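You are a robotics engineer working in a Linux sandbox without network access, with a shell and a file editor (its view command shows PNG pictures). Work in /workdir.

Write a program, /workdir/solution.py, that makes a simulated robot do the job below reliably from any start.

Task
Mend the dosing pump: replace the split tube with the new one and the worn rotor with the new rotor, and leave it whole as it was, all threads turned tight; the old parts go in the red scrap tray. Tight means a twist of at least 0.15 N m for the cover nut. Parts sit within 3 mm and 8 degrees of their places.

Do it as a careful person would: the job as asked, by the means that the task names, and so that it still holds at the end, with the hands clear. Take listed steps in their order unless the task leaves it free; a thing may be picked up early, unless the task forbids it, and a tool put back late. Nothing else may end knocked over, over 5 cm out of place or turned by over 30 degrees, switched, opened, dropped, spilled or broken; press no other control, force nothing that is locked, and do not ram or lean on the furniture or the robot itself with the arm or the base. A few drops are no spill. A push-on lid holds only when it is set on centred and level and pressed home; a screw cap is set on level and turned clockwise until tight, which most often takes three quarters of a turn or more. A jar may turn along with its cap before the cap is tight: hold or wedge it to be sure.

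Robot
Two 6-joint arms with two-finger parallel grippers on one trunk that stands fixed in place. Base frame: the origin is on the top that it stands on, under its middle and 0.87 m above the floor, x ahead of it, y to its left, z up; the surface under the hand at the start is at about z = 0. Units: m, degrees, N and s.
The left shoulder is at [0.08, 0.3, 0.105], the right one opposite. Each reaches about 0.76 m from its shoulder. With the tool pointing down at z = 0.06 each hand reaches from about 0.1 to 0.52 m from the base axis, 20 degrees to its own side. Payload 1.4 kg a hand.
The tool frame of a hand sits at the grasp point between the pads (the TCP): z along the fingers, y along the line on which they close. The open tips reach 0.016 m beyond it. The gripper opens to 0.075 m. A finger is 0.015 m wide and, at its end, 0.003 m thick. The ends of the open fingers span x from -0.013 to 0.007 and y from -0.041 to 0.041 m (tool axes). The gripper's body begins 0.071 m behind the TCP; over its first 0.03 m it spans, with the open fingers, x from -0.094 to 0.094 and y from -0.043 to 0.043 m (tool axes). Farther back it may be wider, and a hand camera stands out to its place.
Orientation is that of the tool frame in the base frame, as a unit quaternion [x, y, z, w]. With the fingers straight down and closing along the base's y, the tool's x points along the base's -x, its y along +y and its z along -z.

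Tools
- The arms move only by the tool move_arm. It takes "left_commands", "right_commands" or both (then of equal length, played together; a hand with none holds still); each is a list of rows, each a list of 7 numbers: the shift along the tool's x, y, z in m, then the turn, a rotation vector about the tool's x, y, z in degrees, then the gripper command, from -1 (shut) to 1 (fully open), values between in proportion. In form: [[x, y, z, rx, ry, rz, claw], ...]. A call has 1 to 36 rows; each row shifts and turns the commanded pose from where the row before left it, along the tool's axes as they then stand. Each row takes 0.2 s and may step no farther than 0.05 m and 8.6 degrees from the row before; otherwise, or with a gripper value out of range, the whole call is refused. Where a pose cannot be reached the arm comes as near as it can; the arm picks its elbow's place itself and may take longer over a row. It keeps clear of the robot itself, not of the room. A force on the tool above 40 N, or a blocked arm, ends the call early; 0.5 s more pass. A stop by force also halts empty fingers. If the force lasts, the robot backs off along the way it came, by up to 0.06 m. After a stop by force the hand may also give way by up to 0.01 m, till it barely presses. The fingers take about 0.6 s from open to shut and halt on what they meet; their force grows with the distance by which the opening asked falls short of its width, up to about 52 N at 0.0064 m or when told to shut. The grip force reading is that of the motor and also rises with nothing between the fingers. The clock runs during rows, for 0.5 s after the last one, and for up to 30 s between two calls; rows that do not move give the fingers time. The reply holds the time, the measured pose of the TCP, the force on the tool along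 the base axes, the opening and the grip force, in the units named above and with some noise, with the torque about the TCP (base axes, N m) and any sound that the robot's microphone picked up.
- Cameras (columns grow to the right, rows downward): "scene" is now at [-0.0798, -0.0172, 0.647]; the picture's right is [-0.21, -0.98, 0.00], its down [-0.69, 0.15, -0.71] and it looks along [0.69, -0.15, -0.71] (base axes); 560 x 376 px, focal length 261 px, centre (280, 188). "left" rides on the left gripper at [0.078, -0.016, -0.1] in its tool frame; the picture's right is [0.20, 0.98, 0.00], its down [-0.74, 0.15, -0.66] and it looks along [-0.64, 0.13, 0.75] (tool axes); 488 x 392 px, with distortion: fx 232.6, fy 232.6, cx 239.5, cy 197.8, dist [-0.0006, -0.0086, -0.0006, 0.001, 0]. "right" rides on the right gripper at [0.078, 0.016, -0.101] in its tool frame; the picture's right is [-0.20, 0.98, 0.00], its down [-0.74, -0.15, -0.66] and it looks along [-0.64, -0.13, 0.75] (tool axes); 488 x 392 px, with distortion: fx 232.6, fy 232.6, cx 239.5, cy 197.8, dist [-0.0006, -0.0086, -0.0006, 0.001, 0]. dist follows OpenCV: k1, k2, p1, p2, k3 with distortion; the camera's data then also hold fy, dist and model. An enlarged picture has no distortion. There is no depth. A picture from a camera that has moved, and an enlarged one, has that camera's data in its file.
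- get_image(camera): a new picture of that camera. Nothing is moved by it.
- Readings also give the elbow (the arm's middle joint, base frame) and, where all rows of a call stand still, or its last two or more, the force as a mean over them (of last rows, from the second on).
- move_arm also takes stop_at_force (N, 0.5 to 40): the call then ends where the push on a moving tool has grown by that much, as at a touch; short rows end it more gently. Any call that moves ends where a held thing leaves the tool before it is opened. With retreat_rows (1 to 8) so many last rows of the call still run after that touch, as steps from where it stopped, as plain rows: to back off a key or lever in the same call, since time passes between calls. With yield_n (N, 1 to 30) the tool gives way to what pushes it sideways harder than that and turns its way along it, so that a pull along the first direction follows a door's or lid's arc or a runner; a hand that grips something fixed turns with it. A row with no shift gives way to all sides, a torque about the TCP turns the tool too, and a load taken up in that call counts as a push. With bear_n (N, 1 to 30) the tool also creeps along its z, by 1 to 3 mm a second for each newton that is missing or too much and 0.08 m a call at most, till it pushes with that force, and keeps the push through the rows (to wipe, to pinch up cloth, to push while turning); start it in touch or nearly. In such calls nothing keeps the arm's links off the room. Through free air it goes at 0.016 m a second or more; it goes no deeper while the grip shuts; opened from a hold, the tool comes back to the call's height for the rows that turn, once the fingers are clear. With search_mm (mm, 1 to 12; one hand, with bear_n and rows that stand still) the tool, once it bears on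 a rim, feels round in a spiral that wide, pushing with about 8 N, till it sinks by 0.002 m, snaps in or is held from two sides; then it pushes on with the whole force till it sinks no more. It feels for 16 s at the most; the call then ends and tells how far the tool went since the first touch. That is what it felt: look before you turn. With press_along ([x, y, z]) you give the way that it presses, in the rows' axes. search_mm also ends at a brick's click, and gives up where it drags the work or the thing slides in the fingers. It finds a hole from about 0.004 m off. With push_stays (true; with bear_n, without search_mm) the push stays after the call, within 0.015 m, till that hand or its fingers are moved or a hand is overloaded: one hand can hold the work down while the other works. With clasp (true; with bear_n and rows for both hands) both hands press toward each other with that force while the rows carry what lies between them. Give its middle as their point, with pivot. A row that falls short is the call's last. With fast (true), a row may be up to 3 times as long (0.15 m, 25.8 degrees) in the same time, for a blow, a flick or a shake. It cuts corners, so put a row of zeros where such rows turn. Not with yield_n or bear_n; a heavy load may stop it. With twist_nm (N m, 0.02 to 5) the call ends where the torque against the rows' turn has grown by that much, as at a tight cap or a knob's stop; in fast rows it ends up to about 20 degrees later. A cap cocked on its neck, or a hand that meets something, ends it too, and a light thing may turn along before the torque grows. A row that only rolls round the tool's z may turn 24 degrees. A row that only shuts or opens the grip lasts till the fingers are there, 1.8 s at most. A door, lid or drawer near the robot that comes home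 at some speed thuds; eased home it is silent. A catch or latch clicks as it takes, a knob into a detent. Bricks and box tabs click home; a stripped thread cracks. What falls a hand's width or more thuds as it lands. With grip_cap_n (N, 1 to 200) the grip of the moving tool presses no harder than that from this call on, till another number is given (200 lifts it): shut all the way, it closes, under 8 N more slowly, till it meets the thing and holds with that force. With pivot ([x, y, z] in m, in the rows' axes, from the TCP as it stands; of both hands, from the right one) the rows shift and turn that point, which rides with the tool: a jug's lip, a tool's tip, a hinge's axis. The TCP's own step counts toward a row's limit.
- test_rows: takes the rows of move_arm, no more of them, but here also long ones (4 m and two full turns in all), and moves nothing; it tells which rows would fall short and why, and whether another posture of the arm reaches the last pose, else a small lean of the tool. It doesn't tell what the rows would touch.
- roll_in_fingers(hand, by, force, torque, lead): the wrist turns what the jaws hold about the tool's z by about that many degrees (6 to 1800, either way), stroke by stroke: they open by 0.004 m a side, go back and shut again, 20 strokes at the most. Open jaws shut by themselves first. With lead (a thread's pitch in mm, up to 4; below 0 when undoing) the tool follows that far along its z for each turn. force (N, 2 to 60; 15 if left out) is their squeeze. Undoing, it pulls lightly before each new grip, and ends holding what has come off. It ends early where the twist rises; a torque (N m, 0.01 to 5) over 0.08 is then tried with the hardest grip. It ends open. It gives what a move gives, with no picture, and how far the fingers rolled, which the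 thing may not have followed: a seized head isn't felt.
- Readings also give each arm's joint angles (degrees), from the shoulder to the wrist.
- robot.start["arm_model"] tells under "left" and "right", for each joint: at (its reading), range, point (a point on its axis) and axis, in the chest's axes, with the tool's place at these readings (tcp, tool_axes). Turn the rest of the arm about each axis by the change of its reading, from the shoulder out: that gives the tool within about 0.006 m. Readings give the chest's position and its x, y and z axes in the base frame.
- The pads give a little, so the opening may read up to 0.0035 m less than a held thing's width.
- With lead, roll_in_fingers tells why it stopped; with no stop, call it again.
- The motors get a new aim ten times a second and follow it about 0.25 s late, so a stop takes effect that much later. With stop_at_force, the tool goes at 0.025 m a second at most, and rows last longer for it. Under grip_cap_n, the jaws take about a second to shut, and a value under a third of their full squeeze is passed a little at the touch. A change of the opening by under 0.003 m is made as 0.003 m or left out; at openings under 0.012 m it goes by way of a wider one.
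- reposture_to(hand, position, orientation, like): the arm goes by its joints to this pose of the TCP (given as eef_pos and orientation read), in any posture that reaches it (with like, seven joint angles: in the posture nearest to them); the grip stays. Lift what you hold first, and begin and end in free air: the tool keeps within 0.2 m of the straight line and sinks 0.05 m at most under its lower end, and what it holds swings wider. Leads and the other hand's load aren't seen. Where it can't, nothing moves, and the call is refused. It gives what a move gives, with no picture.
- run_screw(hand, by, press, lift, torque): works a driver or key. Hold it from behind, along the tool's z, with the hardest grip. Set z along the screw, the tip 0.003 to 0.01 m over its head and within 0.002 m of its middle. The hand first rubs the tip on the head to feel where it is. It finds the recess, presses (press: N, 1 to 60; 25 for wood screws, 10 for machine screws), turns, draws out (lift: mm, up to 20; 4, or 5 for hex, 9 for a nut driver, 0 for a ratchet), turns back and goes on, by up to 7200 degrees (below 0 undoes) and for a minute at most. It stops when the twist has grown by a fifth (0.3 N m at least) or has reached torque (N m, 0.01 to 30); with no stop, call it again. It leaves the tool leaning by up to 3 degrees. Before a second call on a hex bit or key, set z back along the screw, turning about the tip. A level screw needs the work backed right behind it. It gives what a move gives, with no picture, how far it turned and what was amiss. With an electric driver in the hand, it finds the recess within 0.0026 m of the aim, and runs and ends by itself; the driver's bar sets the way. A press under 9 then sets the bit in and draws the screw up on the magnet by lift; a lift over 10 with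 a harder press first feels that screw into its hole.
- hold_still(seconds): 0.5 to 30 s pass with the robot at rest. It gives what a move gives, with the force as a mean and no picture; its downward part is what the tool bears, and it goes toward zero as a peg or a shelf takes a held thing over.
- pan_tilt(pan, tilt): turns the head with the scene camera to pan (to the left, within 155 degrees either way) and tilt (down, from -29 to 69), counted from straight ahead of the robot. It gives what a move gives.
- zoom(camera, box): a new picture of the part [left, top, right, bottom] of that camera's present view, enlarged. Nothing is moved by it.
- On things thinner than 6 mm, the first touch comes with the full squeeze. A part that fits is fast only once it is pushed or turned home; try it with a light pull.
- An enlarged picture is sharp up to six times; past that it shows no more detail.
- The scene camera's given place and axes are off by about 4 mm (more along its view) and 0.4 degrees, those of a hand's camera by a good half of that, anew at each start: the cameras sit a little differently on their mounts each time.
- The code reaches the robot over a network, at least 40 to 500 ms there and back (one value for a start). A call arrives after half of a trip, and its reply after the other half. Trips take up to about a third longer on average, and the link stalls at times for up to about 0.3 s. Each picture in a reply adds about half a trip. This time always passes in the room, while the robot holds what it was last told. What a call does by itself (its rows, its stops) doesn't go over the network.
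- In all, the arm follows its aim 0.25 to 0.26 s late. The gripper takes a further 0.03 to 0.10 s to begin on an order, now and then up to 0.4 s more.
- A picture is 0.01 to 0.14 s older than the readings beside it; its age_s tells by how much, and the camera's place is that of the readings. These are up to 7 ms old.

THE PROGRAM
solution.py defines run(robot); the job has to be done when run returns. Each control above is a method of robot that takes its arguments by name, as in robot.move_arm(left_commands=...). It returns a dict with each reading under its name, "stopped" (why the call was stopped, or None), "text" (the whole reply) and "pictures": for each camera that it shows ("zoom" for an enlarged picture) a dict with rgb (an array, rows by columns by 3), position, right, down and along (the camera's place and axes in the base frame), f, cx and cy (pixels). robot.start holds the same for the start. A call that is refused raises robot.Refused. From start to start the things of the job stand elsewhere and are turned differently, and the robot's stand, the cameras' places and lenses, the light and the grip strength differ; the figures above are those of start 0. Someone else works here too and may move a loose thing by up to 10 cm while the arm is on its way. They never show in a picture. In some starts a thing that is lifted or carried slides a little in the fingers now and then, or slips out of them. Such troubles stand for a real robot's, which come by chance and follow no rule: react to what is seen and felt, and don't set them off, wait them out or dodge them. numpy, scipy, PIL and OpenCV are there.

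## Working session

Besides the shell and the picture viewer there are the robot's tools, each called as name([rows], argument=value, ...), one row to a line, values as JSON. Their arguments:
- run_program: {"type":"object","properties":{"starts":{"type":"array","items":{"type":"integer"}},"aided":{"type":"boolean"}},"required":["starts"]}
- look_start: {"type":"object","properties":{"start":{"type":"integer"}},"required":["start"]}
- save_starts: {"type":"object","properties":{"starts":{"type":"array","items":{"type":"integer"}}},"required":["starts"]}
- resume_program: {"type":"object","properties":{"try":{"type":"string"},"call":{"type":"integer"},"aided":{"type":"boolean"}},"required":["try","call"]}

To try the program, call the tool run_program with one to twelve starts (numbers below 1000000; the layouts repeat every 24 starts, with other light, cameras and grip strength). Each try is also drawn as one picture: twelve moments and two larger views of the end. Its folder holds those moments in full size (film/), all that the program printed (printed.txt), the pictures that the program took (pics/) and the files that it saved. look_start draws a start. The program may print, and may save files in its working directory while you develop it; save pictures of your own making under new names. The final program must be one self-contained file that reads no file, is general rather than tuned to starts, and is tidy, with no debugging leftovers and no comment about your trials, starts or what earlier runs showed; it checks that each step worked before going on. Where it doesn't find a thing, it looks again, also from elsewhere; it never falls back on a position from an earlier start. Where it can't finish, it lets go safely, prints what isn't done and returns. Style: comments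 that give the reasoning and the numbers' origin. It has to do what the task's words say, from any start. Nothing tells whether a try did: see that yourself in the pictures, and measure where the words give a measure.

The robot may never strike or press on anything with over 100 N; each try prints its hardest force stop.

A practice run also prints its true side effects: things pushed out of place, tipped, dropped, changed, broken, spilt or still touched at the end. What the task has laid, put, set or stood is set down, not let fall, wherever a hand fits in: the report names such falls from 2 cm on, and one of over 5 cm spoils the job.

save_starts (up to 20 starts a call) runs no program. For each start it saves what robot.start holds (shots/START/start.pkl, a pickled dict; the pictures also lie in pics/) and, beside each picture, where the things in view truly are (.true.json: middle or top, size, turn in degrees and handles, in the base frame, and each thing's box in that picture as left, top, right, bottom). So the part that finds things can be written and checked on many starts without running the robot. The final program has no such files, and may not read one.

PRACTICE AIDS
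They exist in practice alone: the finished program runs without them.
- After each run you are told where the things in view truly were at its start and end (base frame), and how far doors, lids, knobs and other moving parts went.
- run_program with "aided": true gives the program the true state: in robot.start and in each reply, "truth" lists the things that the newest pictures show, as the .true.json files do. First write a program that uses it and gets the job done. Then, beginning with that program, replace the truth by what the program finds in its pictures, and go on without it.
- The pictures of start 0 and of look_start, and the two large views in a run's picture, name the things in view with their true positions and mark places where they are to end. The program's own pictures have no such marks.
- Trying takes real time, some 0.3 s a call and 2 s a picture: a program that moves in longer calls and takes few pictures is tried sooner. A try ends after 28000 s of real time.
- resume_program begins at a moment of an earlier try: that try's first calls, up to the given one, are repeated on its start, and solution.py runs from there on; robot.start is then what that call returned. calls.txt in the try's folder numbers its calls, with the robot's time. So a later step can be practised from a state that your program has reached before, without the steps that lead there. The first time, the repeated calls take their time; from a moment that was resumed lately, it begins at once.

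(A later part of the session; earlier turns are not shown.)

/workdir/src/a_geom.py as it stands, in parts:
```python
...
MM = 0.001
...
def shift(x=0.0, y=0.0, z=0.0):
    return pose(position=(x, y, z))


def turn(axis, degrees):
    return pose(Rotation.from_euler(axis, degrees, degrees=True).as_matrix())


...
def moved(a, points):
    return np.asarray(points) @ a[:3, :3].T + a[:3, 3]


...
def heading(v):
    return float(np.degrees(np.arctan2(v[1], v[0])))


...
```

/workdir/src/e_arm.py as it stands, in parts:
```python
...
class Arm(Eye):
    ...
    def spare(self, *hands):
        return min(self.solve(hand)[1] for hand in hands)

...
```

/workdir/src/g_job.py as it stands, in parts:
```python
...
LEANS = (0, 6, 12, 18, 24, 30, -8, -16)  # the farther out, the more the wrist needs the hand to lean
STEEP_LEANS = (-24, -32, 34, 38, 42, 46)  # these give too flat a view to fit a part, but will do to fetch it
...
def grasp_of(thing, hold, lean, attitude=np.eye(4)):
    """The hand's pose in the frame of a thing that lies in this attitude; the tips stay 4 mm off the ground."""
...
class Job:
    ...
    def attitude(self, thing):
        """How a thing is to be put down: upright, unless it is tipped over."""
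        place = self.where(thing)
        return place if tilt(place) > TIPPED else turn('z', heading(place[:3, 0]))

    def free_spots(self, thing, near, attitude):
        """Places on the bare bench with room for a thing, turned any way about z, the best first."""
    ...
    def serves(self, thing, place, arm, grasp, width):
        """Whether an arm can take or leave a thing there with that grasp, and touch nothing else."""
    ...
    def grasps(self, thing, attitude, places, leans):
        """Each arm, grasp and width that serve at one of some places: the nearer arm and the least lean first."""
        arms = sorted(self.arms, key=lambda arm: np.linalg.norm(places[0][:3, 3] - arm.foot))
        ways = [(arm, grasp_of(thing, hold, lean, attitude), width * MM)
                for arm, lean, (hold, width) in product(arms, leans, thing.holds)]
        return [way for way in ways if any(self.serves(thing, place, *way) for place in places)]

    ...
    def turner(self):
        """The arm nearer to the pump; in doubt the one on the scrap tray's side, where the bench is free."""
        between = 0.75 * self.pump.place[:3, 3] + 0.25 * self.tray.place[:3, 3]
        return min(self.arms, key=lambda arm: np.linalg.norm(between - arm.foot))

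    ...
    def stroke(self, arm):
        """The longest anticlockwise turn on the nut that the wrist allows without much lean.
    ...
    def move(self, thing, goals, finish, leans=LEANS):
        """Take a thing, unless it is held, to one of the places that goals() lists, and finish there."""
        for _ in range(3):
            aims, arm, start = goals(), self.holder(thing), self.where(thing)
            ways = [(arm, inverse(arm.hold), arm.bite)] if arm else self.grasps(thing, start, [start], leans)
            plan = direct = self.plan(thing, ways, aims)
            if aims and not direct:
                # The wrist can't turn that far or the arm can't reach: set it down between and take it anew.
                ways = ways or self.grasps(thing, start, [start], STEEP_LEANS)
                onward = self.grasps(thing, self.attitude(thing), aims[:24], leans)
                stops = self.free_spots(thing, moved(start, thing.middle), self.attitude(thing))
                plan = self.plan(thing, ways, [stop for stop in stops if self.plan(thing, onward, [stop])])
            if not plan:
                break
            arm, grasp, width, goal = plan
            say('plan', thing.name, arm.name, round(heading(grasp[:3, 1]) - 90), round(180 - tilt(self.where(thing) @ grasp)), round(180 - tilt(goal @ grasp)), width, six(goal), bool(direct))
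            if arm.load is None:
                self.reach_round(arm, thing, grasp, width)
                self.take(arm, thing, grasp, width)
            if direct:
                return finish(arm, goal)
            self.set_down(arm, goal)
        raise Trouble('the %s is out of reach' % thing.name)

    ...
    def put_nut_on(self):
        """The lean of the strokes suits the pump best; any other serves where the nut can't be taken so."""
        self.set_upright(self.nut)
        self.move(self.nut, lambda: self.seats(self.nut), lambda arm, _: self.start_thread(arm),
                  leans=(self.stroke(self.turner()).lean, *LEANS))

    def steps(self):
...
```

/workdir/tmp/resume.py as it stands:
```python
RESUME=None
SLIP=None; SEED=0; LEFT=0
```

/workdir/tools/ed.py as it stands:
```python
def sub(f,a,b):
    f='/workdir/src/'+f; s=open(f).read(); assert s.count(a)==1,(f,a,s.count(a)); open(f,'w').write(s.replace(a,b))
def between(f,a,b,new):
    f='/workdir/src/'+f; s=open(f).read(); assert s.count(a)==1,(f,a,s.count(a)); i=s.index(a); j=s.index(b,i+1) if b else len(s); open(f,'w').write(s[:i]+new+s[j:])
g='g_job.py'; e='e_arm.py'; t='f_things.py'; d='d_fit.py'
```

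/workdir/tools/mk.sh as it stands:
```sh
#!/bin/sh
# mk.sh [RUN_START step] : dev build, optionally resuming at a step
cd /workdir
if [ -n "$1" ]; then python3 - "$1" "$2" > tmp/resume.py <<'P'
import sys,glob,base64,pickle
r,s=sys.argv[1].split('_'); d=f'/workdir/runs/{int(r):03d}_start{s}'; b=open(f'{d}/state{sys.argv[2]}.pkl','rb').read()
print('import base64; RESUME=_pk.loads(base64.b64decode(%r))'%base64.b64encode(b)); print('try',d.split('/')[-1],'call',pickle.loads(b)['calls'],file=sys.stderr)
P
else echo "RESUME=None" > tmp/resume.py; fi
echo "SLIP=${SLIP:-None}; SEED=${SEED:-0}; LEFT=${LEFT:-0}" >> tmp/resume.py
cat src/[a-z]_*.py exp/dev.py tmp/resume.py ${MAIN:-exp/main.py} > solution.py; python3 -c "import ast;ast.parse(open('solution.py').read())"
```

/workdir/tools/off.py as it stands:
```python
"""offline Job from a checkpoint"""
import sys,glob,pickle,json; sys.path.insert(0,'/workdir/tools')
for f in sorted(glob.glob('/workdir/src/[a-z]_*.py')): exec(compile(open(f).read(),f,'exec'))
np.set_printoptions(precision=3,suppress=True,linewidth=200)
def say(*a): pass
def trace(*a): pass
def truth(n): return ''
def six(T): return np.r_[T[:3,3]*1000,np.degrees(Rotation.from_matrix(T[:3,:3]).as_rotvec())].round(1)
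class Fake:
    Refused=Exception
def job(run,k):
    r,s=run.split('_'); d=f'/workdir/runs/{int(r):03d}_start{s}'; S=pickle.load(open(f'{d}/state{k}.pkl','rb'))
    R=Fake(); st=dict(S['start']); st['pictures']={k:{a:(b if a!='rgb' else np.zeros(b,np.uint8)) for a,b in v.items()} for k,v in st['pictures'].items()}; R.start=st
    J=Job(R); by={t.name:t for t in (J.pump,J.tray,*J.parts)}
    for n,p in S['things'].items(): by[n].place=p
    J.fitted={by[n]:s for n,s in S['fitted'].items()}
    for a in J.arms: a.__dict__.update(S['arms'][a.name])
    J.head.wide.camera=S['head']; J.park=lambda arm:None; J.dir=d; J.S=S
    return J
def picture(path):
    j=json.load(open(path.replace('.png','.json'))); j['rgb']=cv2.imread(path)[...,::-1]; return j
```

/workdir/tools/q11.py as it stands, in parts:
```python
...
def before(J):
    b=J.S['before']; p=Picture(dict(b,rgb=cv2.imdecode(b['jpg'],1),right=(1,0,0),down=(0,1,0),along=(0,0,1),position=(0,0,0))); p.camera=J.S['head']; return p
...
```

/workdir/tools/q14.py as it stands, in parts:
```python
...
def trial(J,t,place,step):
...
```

```bash
cd /workdir/tools; python3 - <<'P'
from ed import *
between(g,"                ways = ways or self.grasps(thing, start, [start], STEEP_LEANS)\n","            if not plan:\n","""                onward = self.grasps(thing, self.attitude(thing), aims[:24], leans)
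                stops = self.free_spots(thing, moved(start, thing.middle), self.attitude(thing))
                stops = [stop for stop in stops if self.plan(thing, onward, [stop])]
                plan = self.plan(thing, ways, stops)
                if not plan and not arm:
                    plan = self.plan(thing, self.grasps(thing, start, [start], LEANS + STEEP_LEANS), stops)
""")
sub(g,'''        """The lean of the strokes suits the pump best; any other serves where the nut can't be taken so."""
''','''        """The hand leans as it will for the strokes, or more if the nut lies far out."""
''')
sub(g,"leans=(self.stroke(self.turner()).lean, *LEANS))","leans=range(self.stroke(self.turner()).lean, max(LEANS), 4))")
P
python3 - <<'P'
from off import *
from q11 import before
from q14 import trial
J=job('32_43',5); pic=before(J); J.head.photo=lambda *a:pic; J.latest=pic; t=J.new_tube
p=shift(0.496,0.197,t.place[2,3])@turn('z',77)@shift(*-t.middle[:2]); t.place=p
for a in J.arms:
  for h,w in t.holds:
    print(a.name,round(heading((p@h)[:3,0])),[(l,round(a.spare(p@grasp_of(t,h,l),shift(z=.045)@p@grasp_of(t,h,l))),'ok' if J.serves(t,p,a,grasp_of(t,h,l),w*MM) else '') for l in (12,18,24,30,34,38,42,46)])
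print(trial(J,t,p,J.steps()[5][1]))
P
```

```text
right 77 [(12, -90, ''), (18, -90, ''), (24, -90, ''), (30, -90, ''), (34, -90, ''), (38, -90, ''), (42, -90, ''), (46, -90, '')]
right -103 [(12, -90, ''), (18, -90, ''), (24, -90, ''), (30, -90, ''), (34, -90, ''), (38, -90, ''), (42, -90, ''), (46, -90, '')]
right 167 [(12, -90, ''), (18, -90, ''), (24, -90, ''), (30, -90, ''), (34, -90, ''), (38, -90, ''), (42, -90, ''), (46, -90, '')]
right -13 [(12, -90, ''), (18, -90, ''), (24, -90, ''), (30, -90, ''), (34, -90, ''), (38, -90, ''), (42, -90, ''), (46, -90, '')]
left 77 [(12, -3, ''), (18, -4, ''), (24, -5, ''), (30, -7, ''), (34, -8, ''), (38, -10, ''), (42, -13, ''), (46, -18, '')]
left -103 [(12, -4, ''), (18, -6, ''), (24, -9, ''), (30, -12, ''), (34, -90, ''), (38, -90, ''), (42, -90, ''), (46, -90, '')]
left 167 [(12, -60, ''), (18, -90, ''), (24, -90, ''), (30, -90, ''), (34, -90, ''), (38, -90, ''), (42, -90, ''), (46, -90, '')]
left -13 [(12, 11, ''), (18, 26, 'ok'), (24, 38, 'ok'), (30, 49, 'ok'), (34, 56, 'ok'), (38, 63, 'ok'), (42, 67, 'ok'), (46, 62, 'ok')]
(True, ['l26/46', 'via', 'r11/0'])
```

```bash
cd /workdir/tools; export OMP_NUM_THREADS=1 OPENBLAS_NUM_THREADS=1
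(python3 q14.py 3 4 $(for s in $(seq 36 47); do echo 32_$s; done) > ../tmp/sw1.txt 2>&1 &
python3 q14.py 4 4 $(for s in $(seq 96 107); do echo 26_$s; done) 24_100 > ../tmp/sw2.txt 2>&1 & wait); cat ../tmp/sw[12].txt | cut -c1-3 | sort | uniq -c; grep -hv "^ok" ../tmp/sw[12].txt | cut -c1-200; cat ../tmp/sw[12].txt | grep -E "arc[0-9]{1,2}'|nut.*via" | cut -c1-120; cd ..; SLIP="(0.12,1)" SEED=5 tools/mk.sh
```

```text
    364 ok 
```

run_program(starts=[60,61,62,63,64,65,66,67,68,69,70,71], aided=true)

```text
start 60: the program ran to its end; ended at 1054 s after 669 calls; force stops 0; side effects: none; picture: runs/034_start60/film.png
truly, at the start (base frame, m): dosing pump middle [0.341, -0.055, 0.051], turned -113.0 degrees; new tube middle [0.325, 0.234, 0.021], turned -4.0 degrees; new rotor middle [0.23, 0.246, 0.016], turned 85.0 degrees; pump cover middle [0.35, -0.059, 0.069], turned -113.0 degrees; cover nut middle [0.346, -0.057, 0.1], turned -113.0 degrees; split tube middle [0.331, -0.051, 0.063], turned -113.0 degrees; worn rotor middle [0.346, -0.057, 0.058], turned -113.0 degrees; red scrap tray top [0.424, -0.285, 0.004], turned -72.0 degrees; scrap tray middle [0.424, -0.285, 0.016], turned -72.0 degrees; spares tray middle [0.349, 0.2, 0.006], turned -86.0 degrees; pump leaflet middle [0.701, -0.135, 0.133], turned -87.0 degrees
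truly, at the end (base frame, m): dosing pump middle [0.341, -0.055, 0.051], turned -113.0 degrees; new tube middle [0.331, -0.051, 0.063], turned -114.0 degrees; new rotor middle [0.347, -0.057, 0.058], turned -113.0 degrees; pump cover middle [0.35, -0.058, 0.069], turned -113.0 degrees; cover nut middle [0.346, -0.057, 0.1], turned 175.0 degrees; split tube middle [0.393, -0.299, 0.021], turned 126.0 degrees; worn rotor middle [0.483, -0.265, 0.016], turned 116.0 degrees; red scrap tray top [0.424, -0.286, 0.004], turned -72.0 degrees; scrap tray middle [0.424, -0.286, 0.016], turned -72.0 degrees; spares tray middle [0.349, 0.2, 0.006], turned -86.0 degrees
The pump is mended, and the old parts are in the scrap tray.

start 61: the program ran to its end; ended at 532 s after 200 calls; force stops 0; side effects: none; picture: runs/034_start61/film.png
truly, at the start (base frame, m): dosing pump middle [0.398, -0.053, 0.051], turned -94.0 degrees; new tube middle [0.389, 0.175, 0.021], turned 113.0 degrees; new rotor middle [0.386, 0.292, 0.016], turned 158.0 degrees; pump cover middle [0.409, -0.054, 0.069], turned -94.0 degrees; cover nut middle [0.404, -0.054, 0.1], turned -94.0 degrees; split tube middle [0.388, -0.053, 0.063], turned -94.0 degrees; worn rotor middle [0.404, -0.054, 0.058], turned -94.0 degrees; red scrap tray top [0.433, -0.286, 0.004], turned -93.0 degrees; scrap tray middle [0.433, -0.286, 0.016], turned -93.0 degrees; spares tray middle [0.344, 0.215, 0.006], turned -94.0 degrees; pump leaflet middle [0.696, -0.006, 0.133], turned -100.0 degrees
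truly, at the end (base frame, m): dosing pump middle [0.399, -0.053, 0.051], turned -94.0 degrees; new tube middle [0.389, 0.175, 0.021], turned 113.0 degrees; new rotor middle [0.386, 0.292, 0.016], turned 158.0 degrees; pump cover middle [0.247, -0.097, 0.023], turned -94.0 degrees; cover nut middle [0.304, -0.169, 0.009], turned 31.0 degrees; split tube middle [0.389, -0.053, 0.063], turned -94.0 degrees; worn rotor middle [0.405, -0.054, 0.058], turned -94.0 degrees; red scrap tray top [0.433, -0.286, 0.004], turned -93.0 degrees; scrap tray middle [0.433, -0.286, 0.016], turned -93.0 degrees; spares tray middle [0.344, 0.215, 0.006], turned -94.0 degrees
Stopped: the worn rotor is out of reach. Not done: scrap the worn rotor, scrap the split tube, fit the new tube, fit the new rotor, put the cover on, put the nut on, tighten the nut.

start 62: the program ran to its end; ended at 1101 s after 675 calls; force stops 0; side effects: none; picture: runs/034_start62/film.png
truly, at the start (base frame, m): dosing pump middle [0.283, 0.02, 0.051], turned -85.0 degrees; new tube middle [0.457, 0.213, 0.021], turned -88.0 degrees; new rotor middle [0.306, 0.237, 0.016], turned 116.0 degrees; pump cover middle [0.293, 0.021, 0.069], turned -85.0 degrees; cover nut middle [0.289, 0.02, 0.1], turned -85.0 degrees; split tube middle [0.272, 0.019, 0.063], turned -85.0 degrees; worn rotor middle [0.289, 0.02, 0.058], turned -85.0 degrees; red scrap tray top [0.387, -0.277, 0.004], turned -94.0 degrees; scrap tray middle [0.387, -0.277, 0.016], turned -94.0 degrees; spares tray middle [0.423, 0.26, 0.006], turned -86.0 degrees; pump leaflet middle [0.74, -0.047, 0.133], turned -87.0 degrees
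truly, at the end (base frame, m): dosing pump middle [0.283, 0.02, 0.051], turned -85.0 degrees; new tube middle [0.273, 0.02, 0.063], turned -85.0 degrees; new rotor middle [0.289, 0.02, 0.058], turned 95.0 degrees; pump cover middle [0.294, 0.021, 0.069], turned -85.0 degrees; cover nut middle [0.289, 0.02, 0.1], turned -62.0 degrees; split tube middle [0.356, -0.276, 0.021], turned 91.0 degrees; worn rotor middle [0.445, -0.281, 0.016], turned 92.0 degrees; red scrap tray top [0.387, -0.277, 0.004], turned -94.0 degrees; scrap tray middle [0.387, -0.277, 0.016], turned -94.0 degrees; spares tray middle [0.423, 0.26, 0.006], turned -86.0 degrees
The pump is mended, and the old parts are in the scrap tray.

start 63: the program ran to its end; ended at 898 s after 588 calls; force stops 0; side effects: none; picture: runs/034_start63/film.png
truly, at the start (base frame, m): dosing pump middle [0.338, -0.042, 0.051], turned -86.0 degrees; new tube middle [0.417, 0.171, 0.021], turned -104.0 degrees; new rotor middle [0.304, 0.262, 0.016], turned -139.0 degrees; pump cover middle [0.348, -0.041, 0.069], turned -86.0 degrees; cover nut middle [0.344, -0.041, 0.1], turned -86.0 degrees; split tube middle [0.327, -0.042, 0.063], turned -86.0 degrees; worn rotor middle [0.344, -0.041, 0.058], turned -86.0 degrees; red scrap tray top [0.366, -0.257, 0.004], turned -93.0 degrees; scrap tray middle [0.366, -0.257, 0.016], turned -93.0 degrees; spares tray middle [0.413, 0.218, 0.006], turned -93.0 degrees; pump leaflet middle [0.73, -0.068, 0.133], turned -100.0 degrees
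truly, at the end (base frame, m): dosing pump middle [0.337, -0.041, 0.051], turned -86.0 degrees; new tube middle [0.328, -0.041, 0.063], turned -86.0 degrees; new rotor middle [0.344, -0.041, 0.058], turned 93.0 degrees; pump cover middle [0.348, -0.041, 0.069], turned -86.0 degrees; cover nut middle [0.343, -0.041, 0.1], turned -114.0 degrees; split tube middle [0.335, -0.256, 0.021], turned 82.0 degrees; worn rotor middle [0.429, -0.261, 0.016], turned -92.0 degrees; red scrap tray top [0.366, -0.257, 0.004], turned -93.0 degrees; scrap tray middle [0.366, -0.257, 0.016], turned -93.0 degrees; spares tray middle [0.413, 0.218, 0.006], turned -93.0 degrees
The pump is mended, and the old parts are in the scrap tray.

start 64: the program ran to its end; ended at 826 s after 611 calls; force stops 0; side effects: none; picture: runs/034_start64/film.png
truly, at the start (base frame, m): dosing pump middle [0.329, 0.01, 0.051], turned -113.0 degrees; new tube middle [0.403, 0.332, 0.021], turned 103.0 degrees; new rotor middle [0.287, 0.237, 0.016], turned 77.0 degrees; pump cover middle [0.338, 0.006, 0.069], turned -113.0 degrees; cover nut middle [0.334, 0.008, 0.1], turned -113.0 degrees; split tube middle [0.319, 0.014, 0.063], turned -113.0 degrees; worn rotor middle [0.334, 0.008, 0.058], turned -113.0 degrees; red scrap tray top [0.378, -0.255, 0.004], turned -95.0 degrees; spares tray middle [0.369, 0.273, 0.006], turned -88.0 degrees; scrap tray middle [0.378, -0.255, 0.016], turned -95.0 degrees; pump leaflet middle [0.751, 0.143, 0.133], turned -93.0 degrees
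truly, at the end (base frame, m): dosing pump middle [0.329, 0.01, 0.051], turned -113.0 degrees; new tube middle [0.32, 0.014, 0.063], turned -113.0 degrees; new rotor middle [0.335, 0.007, 0.058], turned -113.0 degrees; pump cover middle [0.338, 0.006, 0.069], turned -113.0 degrees; cover nut middle [0.335, 0.007, 0.1], turned 105.0 degrees; split tube middle [0.349, -0.253, 0.021], turned 91.0 degrees; worn rotor middle [0.44, -0.259, 0.016], turned 91.0 degrees; red scrap tray top [0.378, -0.255, 0.004], turned -95.0 degrees; scrap tray middle [0.378, -0.255, 0.016], turned -95.0 degrees; spares tray middle [0.369, 0.273, 0.006], turned -88.0 degrees
The pump is mended, and the old parts are in the scrap tray.

start 65: the program ran to its end; ended at 767 s after 564 calls; force stops 0; side effects: none; picture: runs/034_start65/film.png
truly, at the start (base frame, m): dosing pump middle [0.277, -0.007, 0.051], turned -108.0 degrees; new tube middle [0.389, 0.222, 0.021], turned -172.0 degrees; new rotor middle [0.296, 0.238, 0.016], turned 129.0 degrees; pump cover middle [0.287, -0.01, 0.069], turned -108.0 degrees; cover nut middle [0.282, -0.009, 0.1], turned -108.0 degrees; split tube middle [0.267, -0.004, 0.063], turned -108.0 degrees; worn rotor middle [0.282, -0.009, 0.058], turned -108.0 degrees; red scrap tray top [0.417, -0.249, 0.004], turned -81.0 degrees; spares tray middle [0.352, 0.27, 0.006], turned -92.0 degrees; scrap tray middle [0.417, -0.249, 0.016], turned -81.0 degrees; pump leaflet middle [0.759, 0.133, 0.133], turned -95.0 degrees
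truly, at the end (base frame, m): dosing pump middle [0.277, -0.007, 0.051], turned -108.0 degrees; new tube middle [0.267, -0.004, 0.063], turned -108.0 degrees; new rotor middle [0.283, -0.009, 0.058], turned 72.0 degrees; pump cover middle [0.287, -0.01, 0.069], turned -108.0 degrees; cover nut middle [0.282, -0.009, 0.1], turned 90.0 degrees; split tube middle [0.388, -0.255, 0.021], turned 111.0 degrees; worn rotor middle [0.477, -0.239, 0.016], turned 110.0 degrees; red scrap tray top [0.417, -0.249, 0.004], turned -81.0 degrees; spares tray middle [0.352, 0.27, 0.006], turned -92.0 degrees; scrap tray middle [0.417, -0.249, 0.016], turned -81.0 degrees
The pump is mended, and the old parts are in the scrap tray.

start 66: the program ran to its end; ended at 937 s after 543 calls; force stops 0; side effects: none; picture: runs/034_start66/film.png
truly, at the start (base frame, m): dosing pump middle [0.207, -0.069, 0.051], turned -134.0 degrees; new tube middle [0.389, 0.286, 0.021], turned 78.0 degrees; new rotor middle [0.439, 0.152, 0.016], turned -45.0 degrees; pump cover middle [0.215, -0.077, 0.069], turned -134.0 degrees; cover nut middle [0.211, -0.074, 0.1], turned -134.0 degrees; split tube middle [0.2, -0.062, 0.063], turned -134.0 degrees; worn rotor middle [0.211, -0.074, 0.058], turned -134.0 degrees; red scrap tray top [0.466, -0.182, 0.004], turned -78.0 degrees; spares tray middle [0.388, 0.205, 0.006], turned -93.0 degrees; scrap tray middle [0.466, -0.182, 0.016], turned -78.0 degrees; pump leaflet middle [0.734, -0.069, 0.133], turned -90.0 degrees
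truly, at the end (base frame, m): dosing pump middle [0.198, -0.066, 0.051], turned -141.0 degrees; new tube middle [0.193, -0.058, 0.063], turned -141.0 degrees; new rotor middle [0.202, -0.071, 0.058], turned -141.0 degrees; pump cover middle [0.205, -0.074, 0.069], turned -141.0 degrees; cover nut middle [0.202, -0.071, 0.1], turned 72.0 degrees; split tube middle [0.437, -0.192, 0.021], turned 89.0 degrees; worn rotor middle [0.528, -0.168, 0.016], turned 89.0 degrees; red scrap tray top [0.466, -0.182, 0.004], turned -78.0 degrees; spares tray middle [0.388, 0.205, 0.006], turned -93.0 degrees; scrap tray middle [0.466, -0.182, 0.016], turned -78.0 degrees
The pump is mended, and the old parts are in the scrap tray.

start 67: the program ran to its end; ended at 1284 s after 699 calls; force stops 0; side effects: none; picture: runs/034_start67/film.png
truly, at the start (base frame, m): dosing pump middle [0.261, 0.004, 0.051], turned -77.0 degrees; new tube middle [0.465, 0.261, 0.021], turned 70.0 degrees; new rotor middle [0.361, 0.268, 0.016], turned -106.0 degrees; pump cover middle [0.272, 0.006, 0.069], turned -77.0 degrees; cover nut middle [0.267, 0.005, 0.1], turned -77.0 degrees; split tube middle [0.251, 0.002, 0.063], turned -77.0 degrees; worn rotor middle [0.267, 0.005, 0.058], turned -77.0 degrees; red scrap tray top [0.427, -0.225, 0.004], turned -89.0 degrees; spares tray middle [0.447, 0.266, 0.006], turned -86.0 degrees; scrap tray middle [0.427, -0.225, 0.016], turned -89.0 degrees; pump leaflet middle [0.74, 0.131, 0.133], turned -90.0 degrees
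truly, at the end (base frame, m): dosing pump middle [0.26, 0.005, 0.051], turned -77.0 degrees; new tube middle [0.251, 0.002, 0.063], turned -78.0 degrees; new rotor middle [0.266, 0.006, 0.058], turned 103.0 degrees; pump cover middle [0.271, 0.007, 0.069], turned -77.0 degrees; cover nut middle [0.266, 0.006, 0.1], turned -81.0 degrees; split tube middle [0.393, -0.229, 0.021], turned 105.0 degrees; worn rotor middle [0.488, -0.222, 0.016], turned 105.0 degrees; red scrap tray top [0.427, -0.225, 0.004], turned -89.0 degrees; spares tray middle [0.447, 0.266, 0.006], turned -86.0 degrees; scrap tray middle [0.427, -0.225, 0.016], turned -89.0 degrees
The pump is mended, and the old parts are in the scrap tray.

start 68: the program ran to its end; ended at 971 s after 435 calls; force stops 0; side effects: none; picture: runs/034_start68/film.png
truly, at the start (base frame, m): dosing pump middle [0.412, -0.061, 0.051], turned -96.0 degrees; new tube middle [0.343, 0.244, 0.021], turned 3.0 degrees; new rotor middle [0.261, 0.202, 0.016], turned -136.0 degrees; pump cover middle [0.423, -0.063, 0.069], turned -96.0 degrees; cover nut middle [0.418, -0.062, 0.1], turned -96.0 degrees; split tube middle [0.402, -0.06, 0.063], turned -96.0 degrees; worn rotor middle [0.418, -0.062, 0.058], turned -96.0 degrees; red scrap tray top [0.355, -0.26, 0.004], turned -83.0 degrees; scrap tray middle [0.355, -0.26, 0.016], turned -83.0 degrees; spares tray middle [0.361, 0.206, 0.006], turned -85.0 degrees; pump leaflet middle [0.69, 0.052, 0.133], turned -99.0 degrees
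truly, at the end (base frame, m): dosing pump middle [0.413, -0.062, 0.051], turned -96.0 degrees; new tube middle [0.343, 0.244, 0.021], turned 3.0 degrees; new rotor middle [0.261, 0.202, 0.016], turned -136.0 degrees; pump cover middle [0.255, -0.101, 0.023], turned -88.0 degrees; cover nut middle [0.533, -0.237, 0.009], turned -136.0 degrees; split tube middle [0.402, -0.061, 0.063], turned -96.0 degrees; worn rotor middle [0.418, -0.062, 0.058], turned -97.0 degrees; red scrap tray top [0.355, -0.26, 0.004], turned -83.0 degrees; scrap tray middle [0.355, -0.26, 0.016], turned -83.0 degrees; spares tray middle [0.361, 0.206, 0.006], turned -85.0 degrees
Stopped: the worn rotor is out of reach. Not done: scrap the worn rotor, scrap the split tube, fit the new tube, fit the new rotor, put the cover on, put the nut on, tighten the nut.

start 69: the program ran to its end; ended at 786 s after 549 calls; force stops 0; side effects: none; picture: runs/034_start69/film.png
truly, at the start (base frame, m): dosing pump middle [0.304, -0.005, 0.051], turned -104.0 degrees; new tube middle [0.461, 0.247, 0.021], turned -3.0 degrees; new rotor middle [0.343, 0.225, 0.016], turned -161.0 degrees; pump cover middle [0.314, -0.007, 0.069], turned -104.0 degrees; cover nut middle [0.309, -0.006, 0.1], turned -104.0 degrees; split tube middle [0.294, -0.002, 0.063], turned -104.0 degrees; worn rotor middle [0.309, -0.006, 0.058], turned -104.0 degrees; red scrap tray top [0.431, -0.245, 0.004], turned -96.0 degrees; spares tray middle [0.419, 0.267, 0.006], turned -89.0 degrees; scrap tray middle [0.431, -0.245, 0.016], turned -96.0 degrees; pump leaflet middle [0.761, 0.107, 0.133], turned -75.0 degrees
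truly, at the end (base frame, m): dosing pump middle [0.304, -0.005, 0.051], turned -104.0 degrees; new tube middle [0.294, -0.003, 0.063], turned -104.0 degrees; new rotor middle [0.31, -0.007, 0.058], turned 76.0 degrees; pump cover middle [0.314, -0.008, 0.069], turned -104.0 degrees; cover nut middle [0.309, -0.006, 0.1], turned 28.0 degrees; split tube middle [0.418, -0.246, 0.021], turned -19.0 degrees; worn rotor middle [0.492, -0.25, 0.016], turned -110.0 degrees; red scrap tray top [0.432, -0.245, 0.004], turned -96.0 degrees; spares tray middle [0.419, 0.267, 0.006], turned -89.0 degrees; scrap tray middle [0.432, -0.245, 0.016], turned -96.0 degrees
The pump is mended, and the old parts are in the scrap tray.

start 70: the program ran to its end; ended at 952 s after 206 calls; force stops 0; side effects: none; picture: runs/034_start70/film.png
truly, at the start (base frame, m): dosing pump middle [0.303, -0.005, 0.051], turned -122.0 degrees; new tube middle [0.485, 0.319, 0.021], turned -123.0 degrees; new rotor middle [0.335, 0.308, 0.016], turned -95.0 degrees; pump cover middle [0.312, -0.01, 0.069], turned -122.0 degrees; cover nut middle [0.309, -0.008, 0.1], turned -122.0 degrees; split tube middle [0.295, 0.001, 0.063], turned -122.0 degrees; worn rotor middle [0.309, -0.008, 0.058], turned -122.0 degrees; red scrap tray top [0.367, -0.239, 0.004], turned -84.0 degrees; spares tray middle [0.454, 0.265, 0.006], turned -90.0 degrees; scrap tray middle [0.367, -0.239, 0.016], turned -84.0 degrees; pump leaflet middle [0.721, 0.128, 0.133], turned -93.0 degrees
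truly, at the end (base frame, m): dosing pump middle [0.304, -0.005, 0.051], turned -122.0 degrees; new tube middle [0.485, 0.319, 0.021], turned -123.0 degrees; new rotor middle [0.335, 0.308, 0.016], turned -95.0 degrees; pump cover middle [0.407, -0.014, 0.041], turned -109.0 degrees; cover nut middle [0.416, -0.107, 0.009], turned 23.0 degrees; split tube middle [0.295, 0.001, 0.063], turned -122.0 degrees; worn rotor middle [0.309, -0.008, 0.058], turned -122.0 degrees; red scrap tray top [0.367, -0.239, 0.004], turned -84.0 degrees; scrap tray middle [0.367, -0.239, 0.016], turned -84.0 degrees; spares tray middle [0.454, 0.265, 0.006], turned -90.0 degrees
Stopped: the pump cover is out of reach. Not done: take the cover off, scrap the worn rotor, scrap the split tube, fit the new tube, fit the new rotor, put the cover on, put the nut on, tighten the nut.

start 71: the program ran to its end; ended at 920 s after 581 calls; force stops 0; side effects: none; picture: runs/034_start71/film.png
truly, at the start (base frame, m): dosing pump middle [0.261, -0.013, 0.051], turned -117.0 degrees; new tube middle [0.463, 0.315, 0.021], turned 86.0 degrees; new rotor middle [0.421, 0.234, 0.016], turned -180.0 degrees; pump cover middle [0.271, -0.018, 0.069], turned -117.0 degrees; cover nut middle [0.267, -0.016, 0.1], turned -117.0 degrees; split tube middle [0.252, -0.008, 0.063], turned -117.0 degrees; worn rotor middle [0.267, -0.016, 0.058], turned -117.0 degrees; red scrap tray top [0.378, -0.242, 0.004], turned -75.0 degrees; spares tray middle [0.416, 0.272, 0.006], turned -92.0 degrees; scrap tray middle [0.378, -0.242, 0.016], turned -75.0 degrees; pump leaflet middle [0.758, -0.089, 0.133], turned -84.0 degrees
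truly, at the end (base frame, m): dosing pump middle [0.261, -0.013, 0.051], turned -117.0 degrees; new tube middle [0.252, -0.009, 0.063], turned -117.0 degrees; new rotor middle [0.267, -0.016, 0.058], turned 63.0 degrees; pump cover middle [0.271, -0.018, 0.069], turned -116.0 degrees; cover nut middle [0.267, -0.016, 0.1], turned 133.0 degrees; split tube middle [0.348, -0.25, 0.021], turned 108.0 degrees; worn rotor middle [0.437, -0.231, 0.016], turned 108.0 degrees; red scrap tray top [0.378, -0.242, 0.004], turned -75.0 degrees; spares tray middle [0.416, 0.272, 0.006], turned -92.0 degrees; scrap tray middle [0.378, -0.242, 0.016], turned -75.0 degrees
The pump is mended, and the old parts are in the scrap tray.
```

```bash
cd /workdir; ls; ls runs | tail -15; wc -l src/*; cat tools/off.py; cat tools/o.sh; cat tools/final.sh; cat tools/mk.sh
```

```text
exp
old
pics
runs
shots
solution.py
src
start0
tmp
tools
033_start189
033_start190
033_start191
034_start60
034_start61
034_start62
034_start63
034_start64
034_start65
034_start66
034_start67
034_start68
034_start69
034_start70
034_start71
   11 src/0_head.txt
   75 src/a_geom.py
   71 src/b_solids.py
   75 src/c_models.py
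  236 src/d_fit.py
  220 src/e_arm.py
  150 src/f_things.py
  745 src/g_job.py
 1583 total
"""offline Job from a checkpoint"""
import sys,glob,pickle,json; sys.path.insert(0,'/workdir/tools')
for f in sorted(glob.glob('/workdir/src/[a-z]_*.py')): exec(compile(open(f).read(),f,'exec'))
np.set_printoptions(precision=3,suppress=True,linewidth=200)
def say(*a): pass
def trace(*a): pass
def truth(n): return ''
def six(T): return np.r_[T[:3,3]*1000,np.degrees(Rotation.from_matrix(T[:3,:3]).as_rotvec())].round(1)
class Fake:
    Refused=Exception
def job(run,k):
    r,s=run.split('_'); d=f'/workdir/runs/{int(r):03d}_start{s}'; S=pickle.load(open(f'{d}/state{k}.pkl','rb'))
    R=Fake(); st=dict(S['start']); st['pictures']={k:{a:(b if a!='rgb' else np.zeros(b,np.uint8)) for a,b in v.items()} for k,v in st['pictures'].items()}; R.start=st
    J=Job(R); by={t.name:t for t in (J.pump,J.tray,*J.parts)}
    for n,p in S['things'].items(): by[n].place=p
    J.fitted={by[n]:s for n,s in S['fitted'].items()}
    for a in J.arms: a.__dict__.update(S['arms'][a.name])
    J.head.wide.camera=S['head']; J.park=lambda arm:None; J.dir=d; J.S=S
    return J
def picture(path):
    j=json.load(open(path.replace('.png','.json'))); j['rgb']=cv2.imread(path)[...,::-1]; return j
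#!/bin/sh
# o.sh run start [grep pattern] [width]
grep -E "${3:-.}" /workdir/runs/$(printf %03d $1)_start$2/out.txt | grep -v "^  File\|^    \|^Traceback" | sed -E 's/ +/ /g; s/\[ /[/g; s/^\[([0-9]+)\|[0-9]+\]/\1/' | cut -c1-${4:-150}
#!/bin/sh
cd /workdir
cat src/0_head.txt src/[a-z]_*.py | grep -vE '^\s*(say|trace|checkpoint)\(' > solution.py
python3 - <<'Q'
import ast,re,collections
s=open('solution.py').read(); t=ast.parse(s)
for i,l in enumerate(s.split('\n'),1):
    if len(l)>120: print('long',i,len(l))
loads=collections.Counter(n.id if isinstance(n,ast.Name) else n.attr for n in ast.walk(t) if isinstance(n,(ast.Name,ast.Attribute)) and isinstance(n.ctx,ast.Load))
for n in ast.walk(t):
    k=n.name if isinstance(n,(ast.FunctionDef,ast.ClassDef)) else n.attr if isinstance(n,ast.Attribute) and isinstance(n.ctx,ast.Store) else n.id if isinstance(n,ast.Name) and isinstance(n.ctx,ast.Store) else None
    if k and not loads[k] and k not in('_','run','__init__'): print('unused',k,n.lineno)
for f in ast.walk(t):
    if isinstance(f,ast.FunctionDef):
        L={n.id for n in ast.walk(f) if isinstance(n,ast.Name) and isinstance(n.ctx,ast.Load)}
        for k in {n.id for n in ast.walk(f) if isinstance(n,ast.Name) and isinstance(n.ctx,ast.Store)}|{a.arg for a in f.args.args}:
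            if k not in L and k not in('_','self'): print('unused local',f.name,k)
print(len(s.split('\n')),'lines',[w for w in('truth','say(','trace(','six(','open(','pickle') if w in s])
Q
#!/bin/sh
# mk.sh [RUN_START step] : dev build, optionally resuming at a step
cd /workdir
if [ -n "$1" ]; then python3 - "$1" "$2" > tmp/resume.py <<'P'
import sys,glob,base64,pickle
r,s=sys.argv[1].split('_'); d=f'/workdir/runs/{int(r):03d}_start{s}'; b=open(f'{d}/state{sys.argv[2]}.pkl','rb').read()
print('import base64; RESUME=_pk.loads(base64.b64decode(%r))'%base64.b64encode(b)); print('try',d.split('/')[-1],'call',pickle.loads(b)['calls'],file=sys.stderr)
P
else echo "RESUME=None" > tmp/resume.py; fi
echo "SLIP=${SLIP:-None}; SEED=${SEED:-0}; LEFT=${LEFT:-0}" >> tmp/resume.py
cat src/[a-z]_*.py exp/dev.py tmp/resume.py ${MAIN:-exp/main.py} > solution.py; python3 -c "import ast;ast.parse(open('solution.py').read())"
```

```bash
cd /workdir; tools/o.sh 34 61 "plan|MISSED|STEP|CRASH|INJECT|reach" 220; echo ------; tools/o.sh 34 68 "plan|MISSED|STEP|CRASH|INJECT|reach" 220; echo -----; tools/o.sh 34 70 "plan|MISSED|STEP|CRASH|INJECT|reach" 220
```

```text
0 === STEP 0 look over the bench after call 0
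8 === STEP 1 take the nut off after call 14
196 plan cover nut right -146 7 8 0.029 [297.5 -172.5 0. -0. -0. -94.3] True
213 === STEP 2 take the cover off after call 134
221 plan pump cover right 90 12 12 0.038 [235.5 -99.7 0. -0. -0. -94.3] True
263 === STEP 3 scrap the worn rotor after call 165
263 plan worn rotor right -180 6 6 0.02 [487.1 -291.5 6. -0.1 -0.3 83.2] True
290 INJECT worn rotor 7 11
294 MISSED worn rotor check_load < take < move < scrap ([0.405, -0.054, 0.058], -94.0, 0)
301 CRASH move:1462 < scrap:1518 < <lambda>:1536 < attempt:1476 < run:1562 Trouble('the worn rotor is out of reach')
------
0 === STEP 0 look over the bench after call 0
7 === STEP 1 take the nut off after call 14
185 plan cover nut right -154 13 12 0.029 [535. -215. 0. -0. -0. -96.6] True
185 INJECT cover nut 3 9
190 MISSED cover nut check_load < carry < set_down < move < lay_by < take_off ([0.503, -0.137, 0.009], 173.0, 180)
199 plan cover nut right -108 0 0 0.029 [292.5 -135. 18. -179.8 -9.1 0. ] False
264 plan cover nut right -126 42 37 0.029 [571.6 -195. 19.4 -112. 24. -15.6] True
301 MISSED cover nut set_upright < take_off ([0.573, -0.194, 0.014], 158.0, 90)
310 plan cover nut right -126 36 36 0.029 [576.3 -238.9 14.7 8.6 -123.1 -123.1] False
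331 MISSED None reach_round < move < set_upright < take_off None
341 plan cover nut right -108 22 22 0.029 [576.4 -201.4 14.7 9.5 -119.4 -125.4] False
389 plan cover nut right -108 30 45 0.029 [578. -198.2 5.2 2.6 -31.5 -168.2] True
429 MISSED cover nut sight < set_down < move < set_upright < take_off ([0.576, -0.188, 0.009], -139.0, 0)
437 plan cover nut right 0 25 24 0.029 [537.5 -237.5 0. 0. 0. -4.7] True
481 === STEP 2 take the cover off after call 335
486 plan pump cover right -250 12 12 0.038 [248. -104.5 0. -0. -0. -95.9] True
508 INJECT pump cover 3 11
512 MISSED pump cover check_load < take < move < lay_by < take_off ([0.423, -0.063, 0.069], -96.0, 0)
518 plan pump cover right -250 11 12 0.038 [248.4 -94.3 0. 0. 0. -66.7] True
717 call 390 move_arm right hand out of reach, approached as far as the arm can: row 11 (row 11: joint 4 at its end (1 is at the shoulder); short by 0.005 m and 0.0 degrees)
732 === STEP 3 scrap the worn rotor after call 405
732 plan worn rotor right -180 12 12 0.02 [414.3 -246.5 3.9 0.2 0.1 91. ] True
748 INJECT worn rotor 9 11
752 MISSED worn rotor check_load < take < move < scrap ([0.418, -0.062, 0.058], -97.0, 0)
760 CRASH move:1462 < scrap:1518 < <lambda>:1536 < attempt:1476 < run:1562 Trouble('the worn rotor is out of reach')
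-----
0 === STEP 0 look over the bench after call 0
7 === STEP 1 take the nut off after call 13
190 plan cover nut right -105 7 8 0.029 [417.5 -110. 0. -0. -0. -122.4] True
205 === STEP 2 take the cover off after call 129
213 plan pump cover right -250 24 24 0.038 [496.2 -37.6 0. -0. -0. -122.4] True
238 INJECT pump cover 3 10
242 MISSED pump cover check_load < carry < set_down < move < lay_by < take_off ([0.407, -0.014, 0.041], -109.0, 26)
249 plan pump cover right -250 25 24 0.038 [545.5 -92.3 0. -0. -0. -92.9] True
494 MISSED pump cover sight < reach_round < move < lay_by < take_off ([0.407, -0.014, 0.041], -109.0, 26)
502 plan pump cover right 90 26 24 0.038 [542.6 -108.8 0. 0. 0. -32.6] True
721 MISSED pump cover sight < reach_round < move < lay_by < take_off ([0.407, -0.014, 0.041], -109.0, 26)
728 CRASH move:1462 < lay_by:1509 < take_off:1515 < <lambda>:1535 < attempt:1476 < run:1562 Trouble('the pump cover is out of reach')
```

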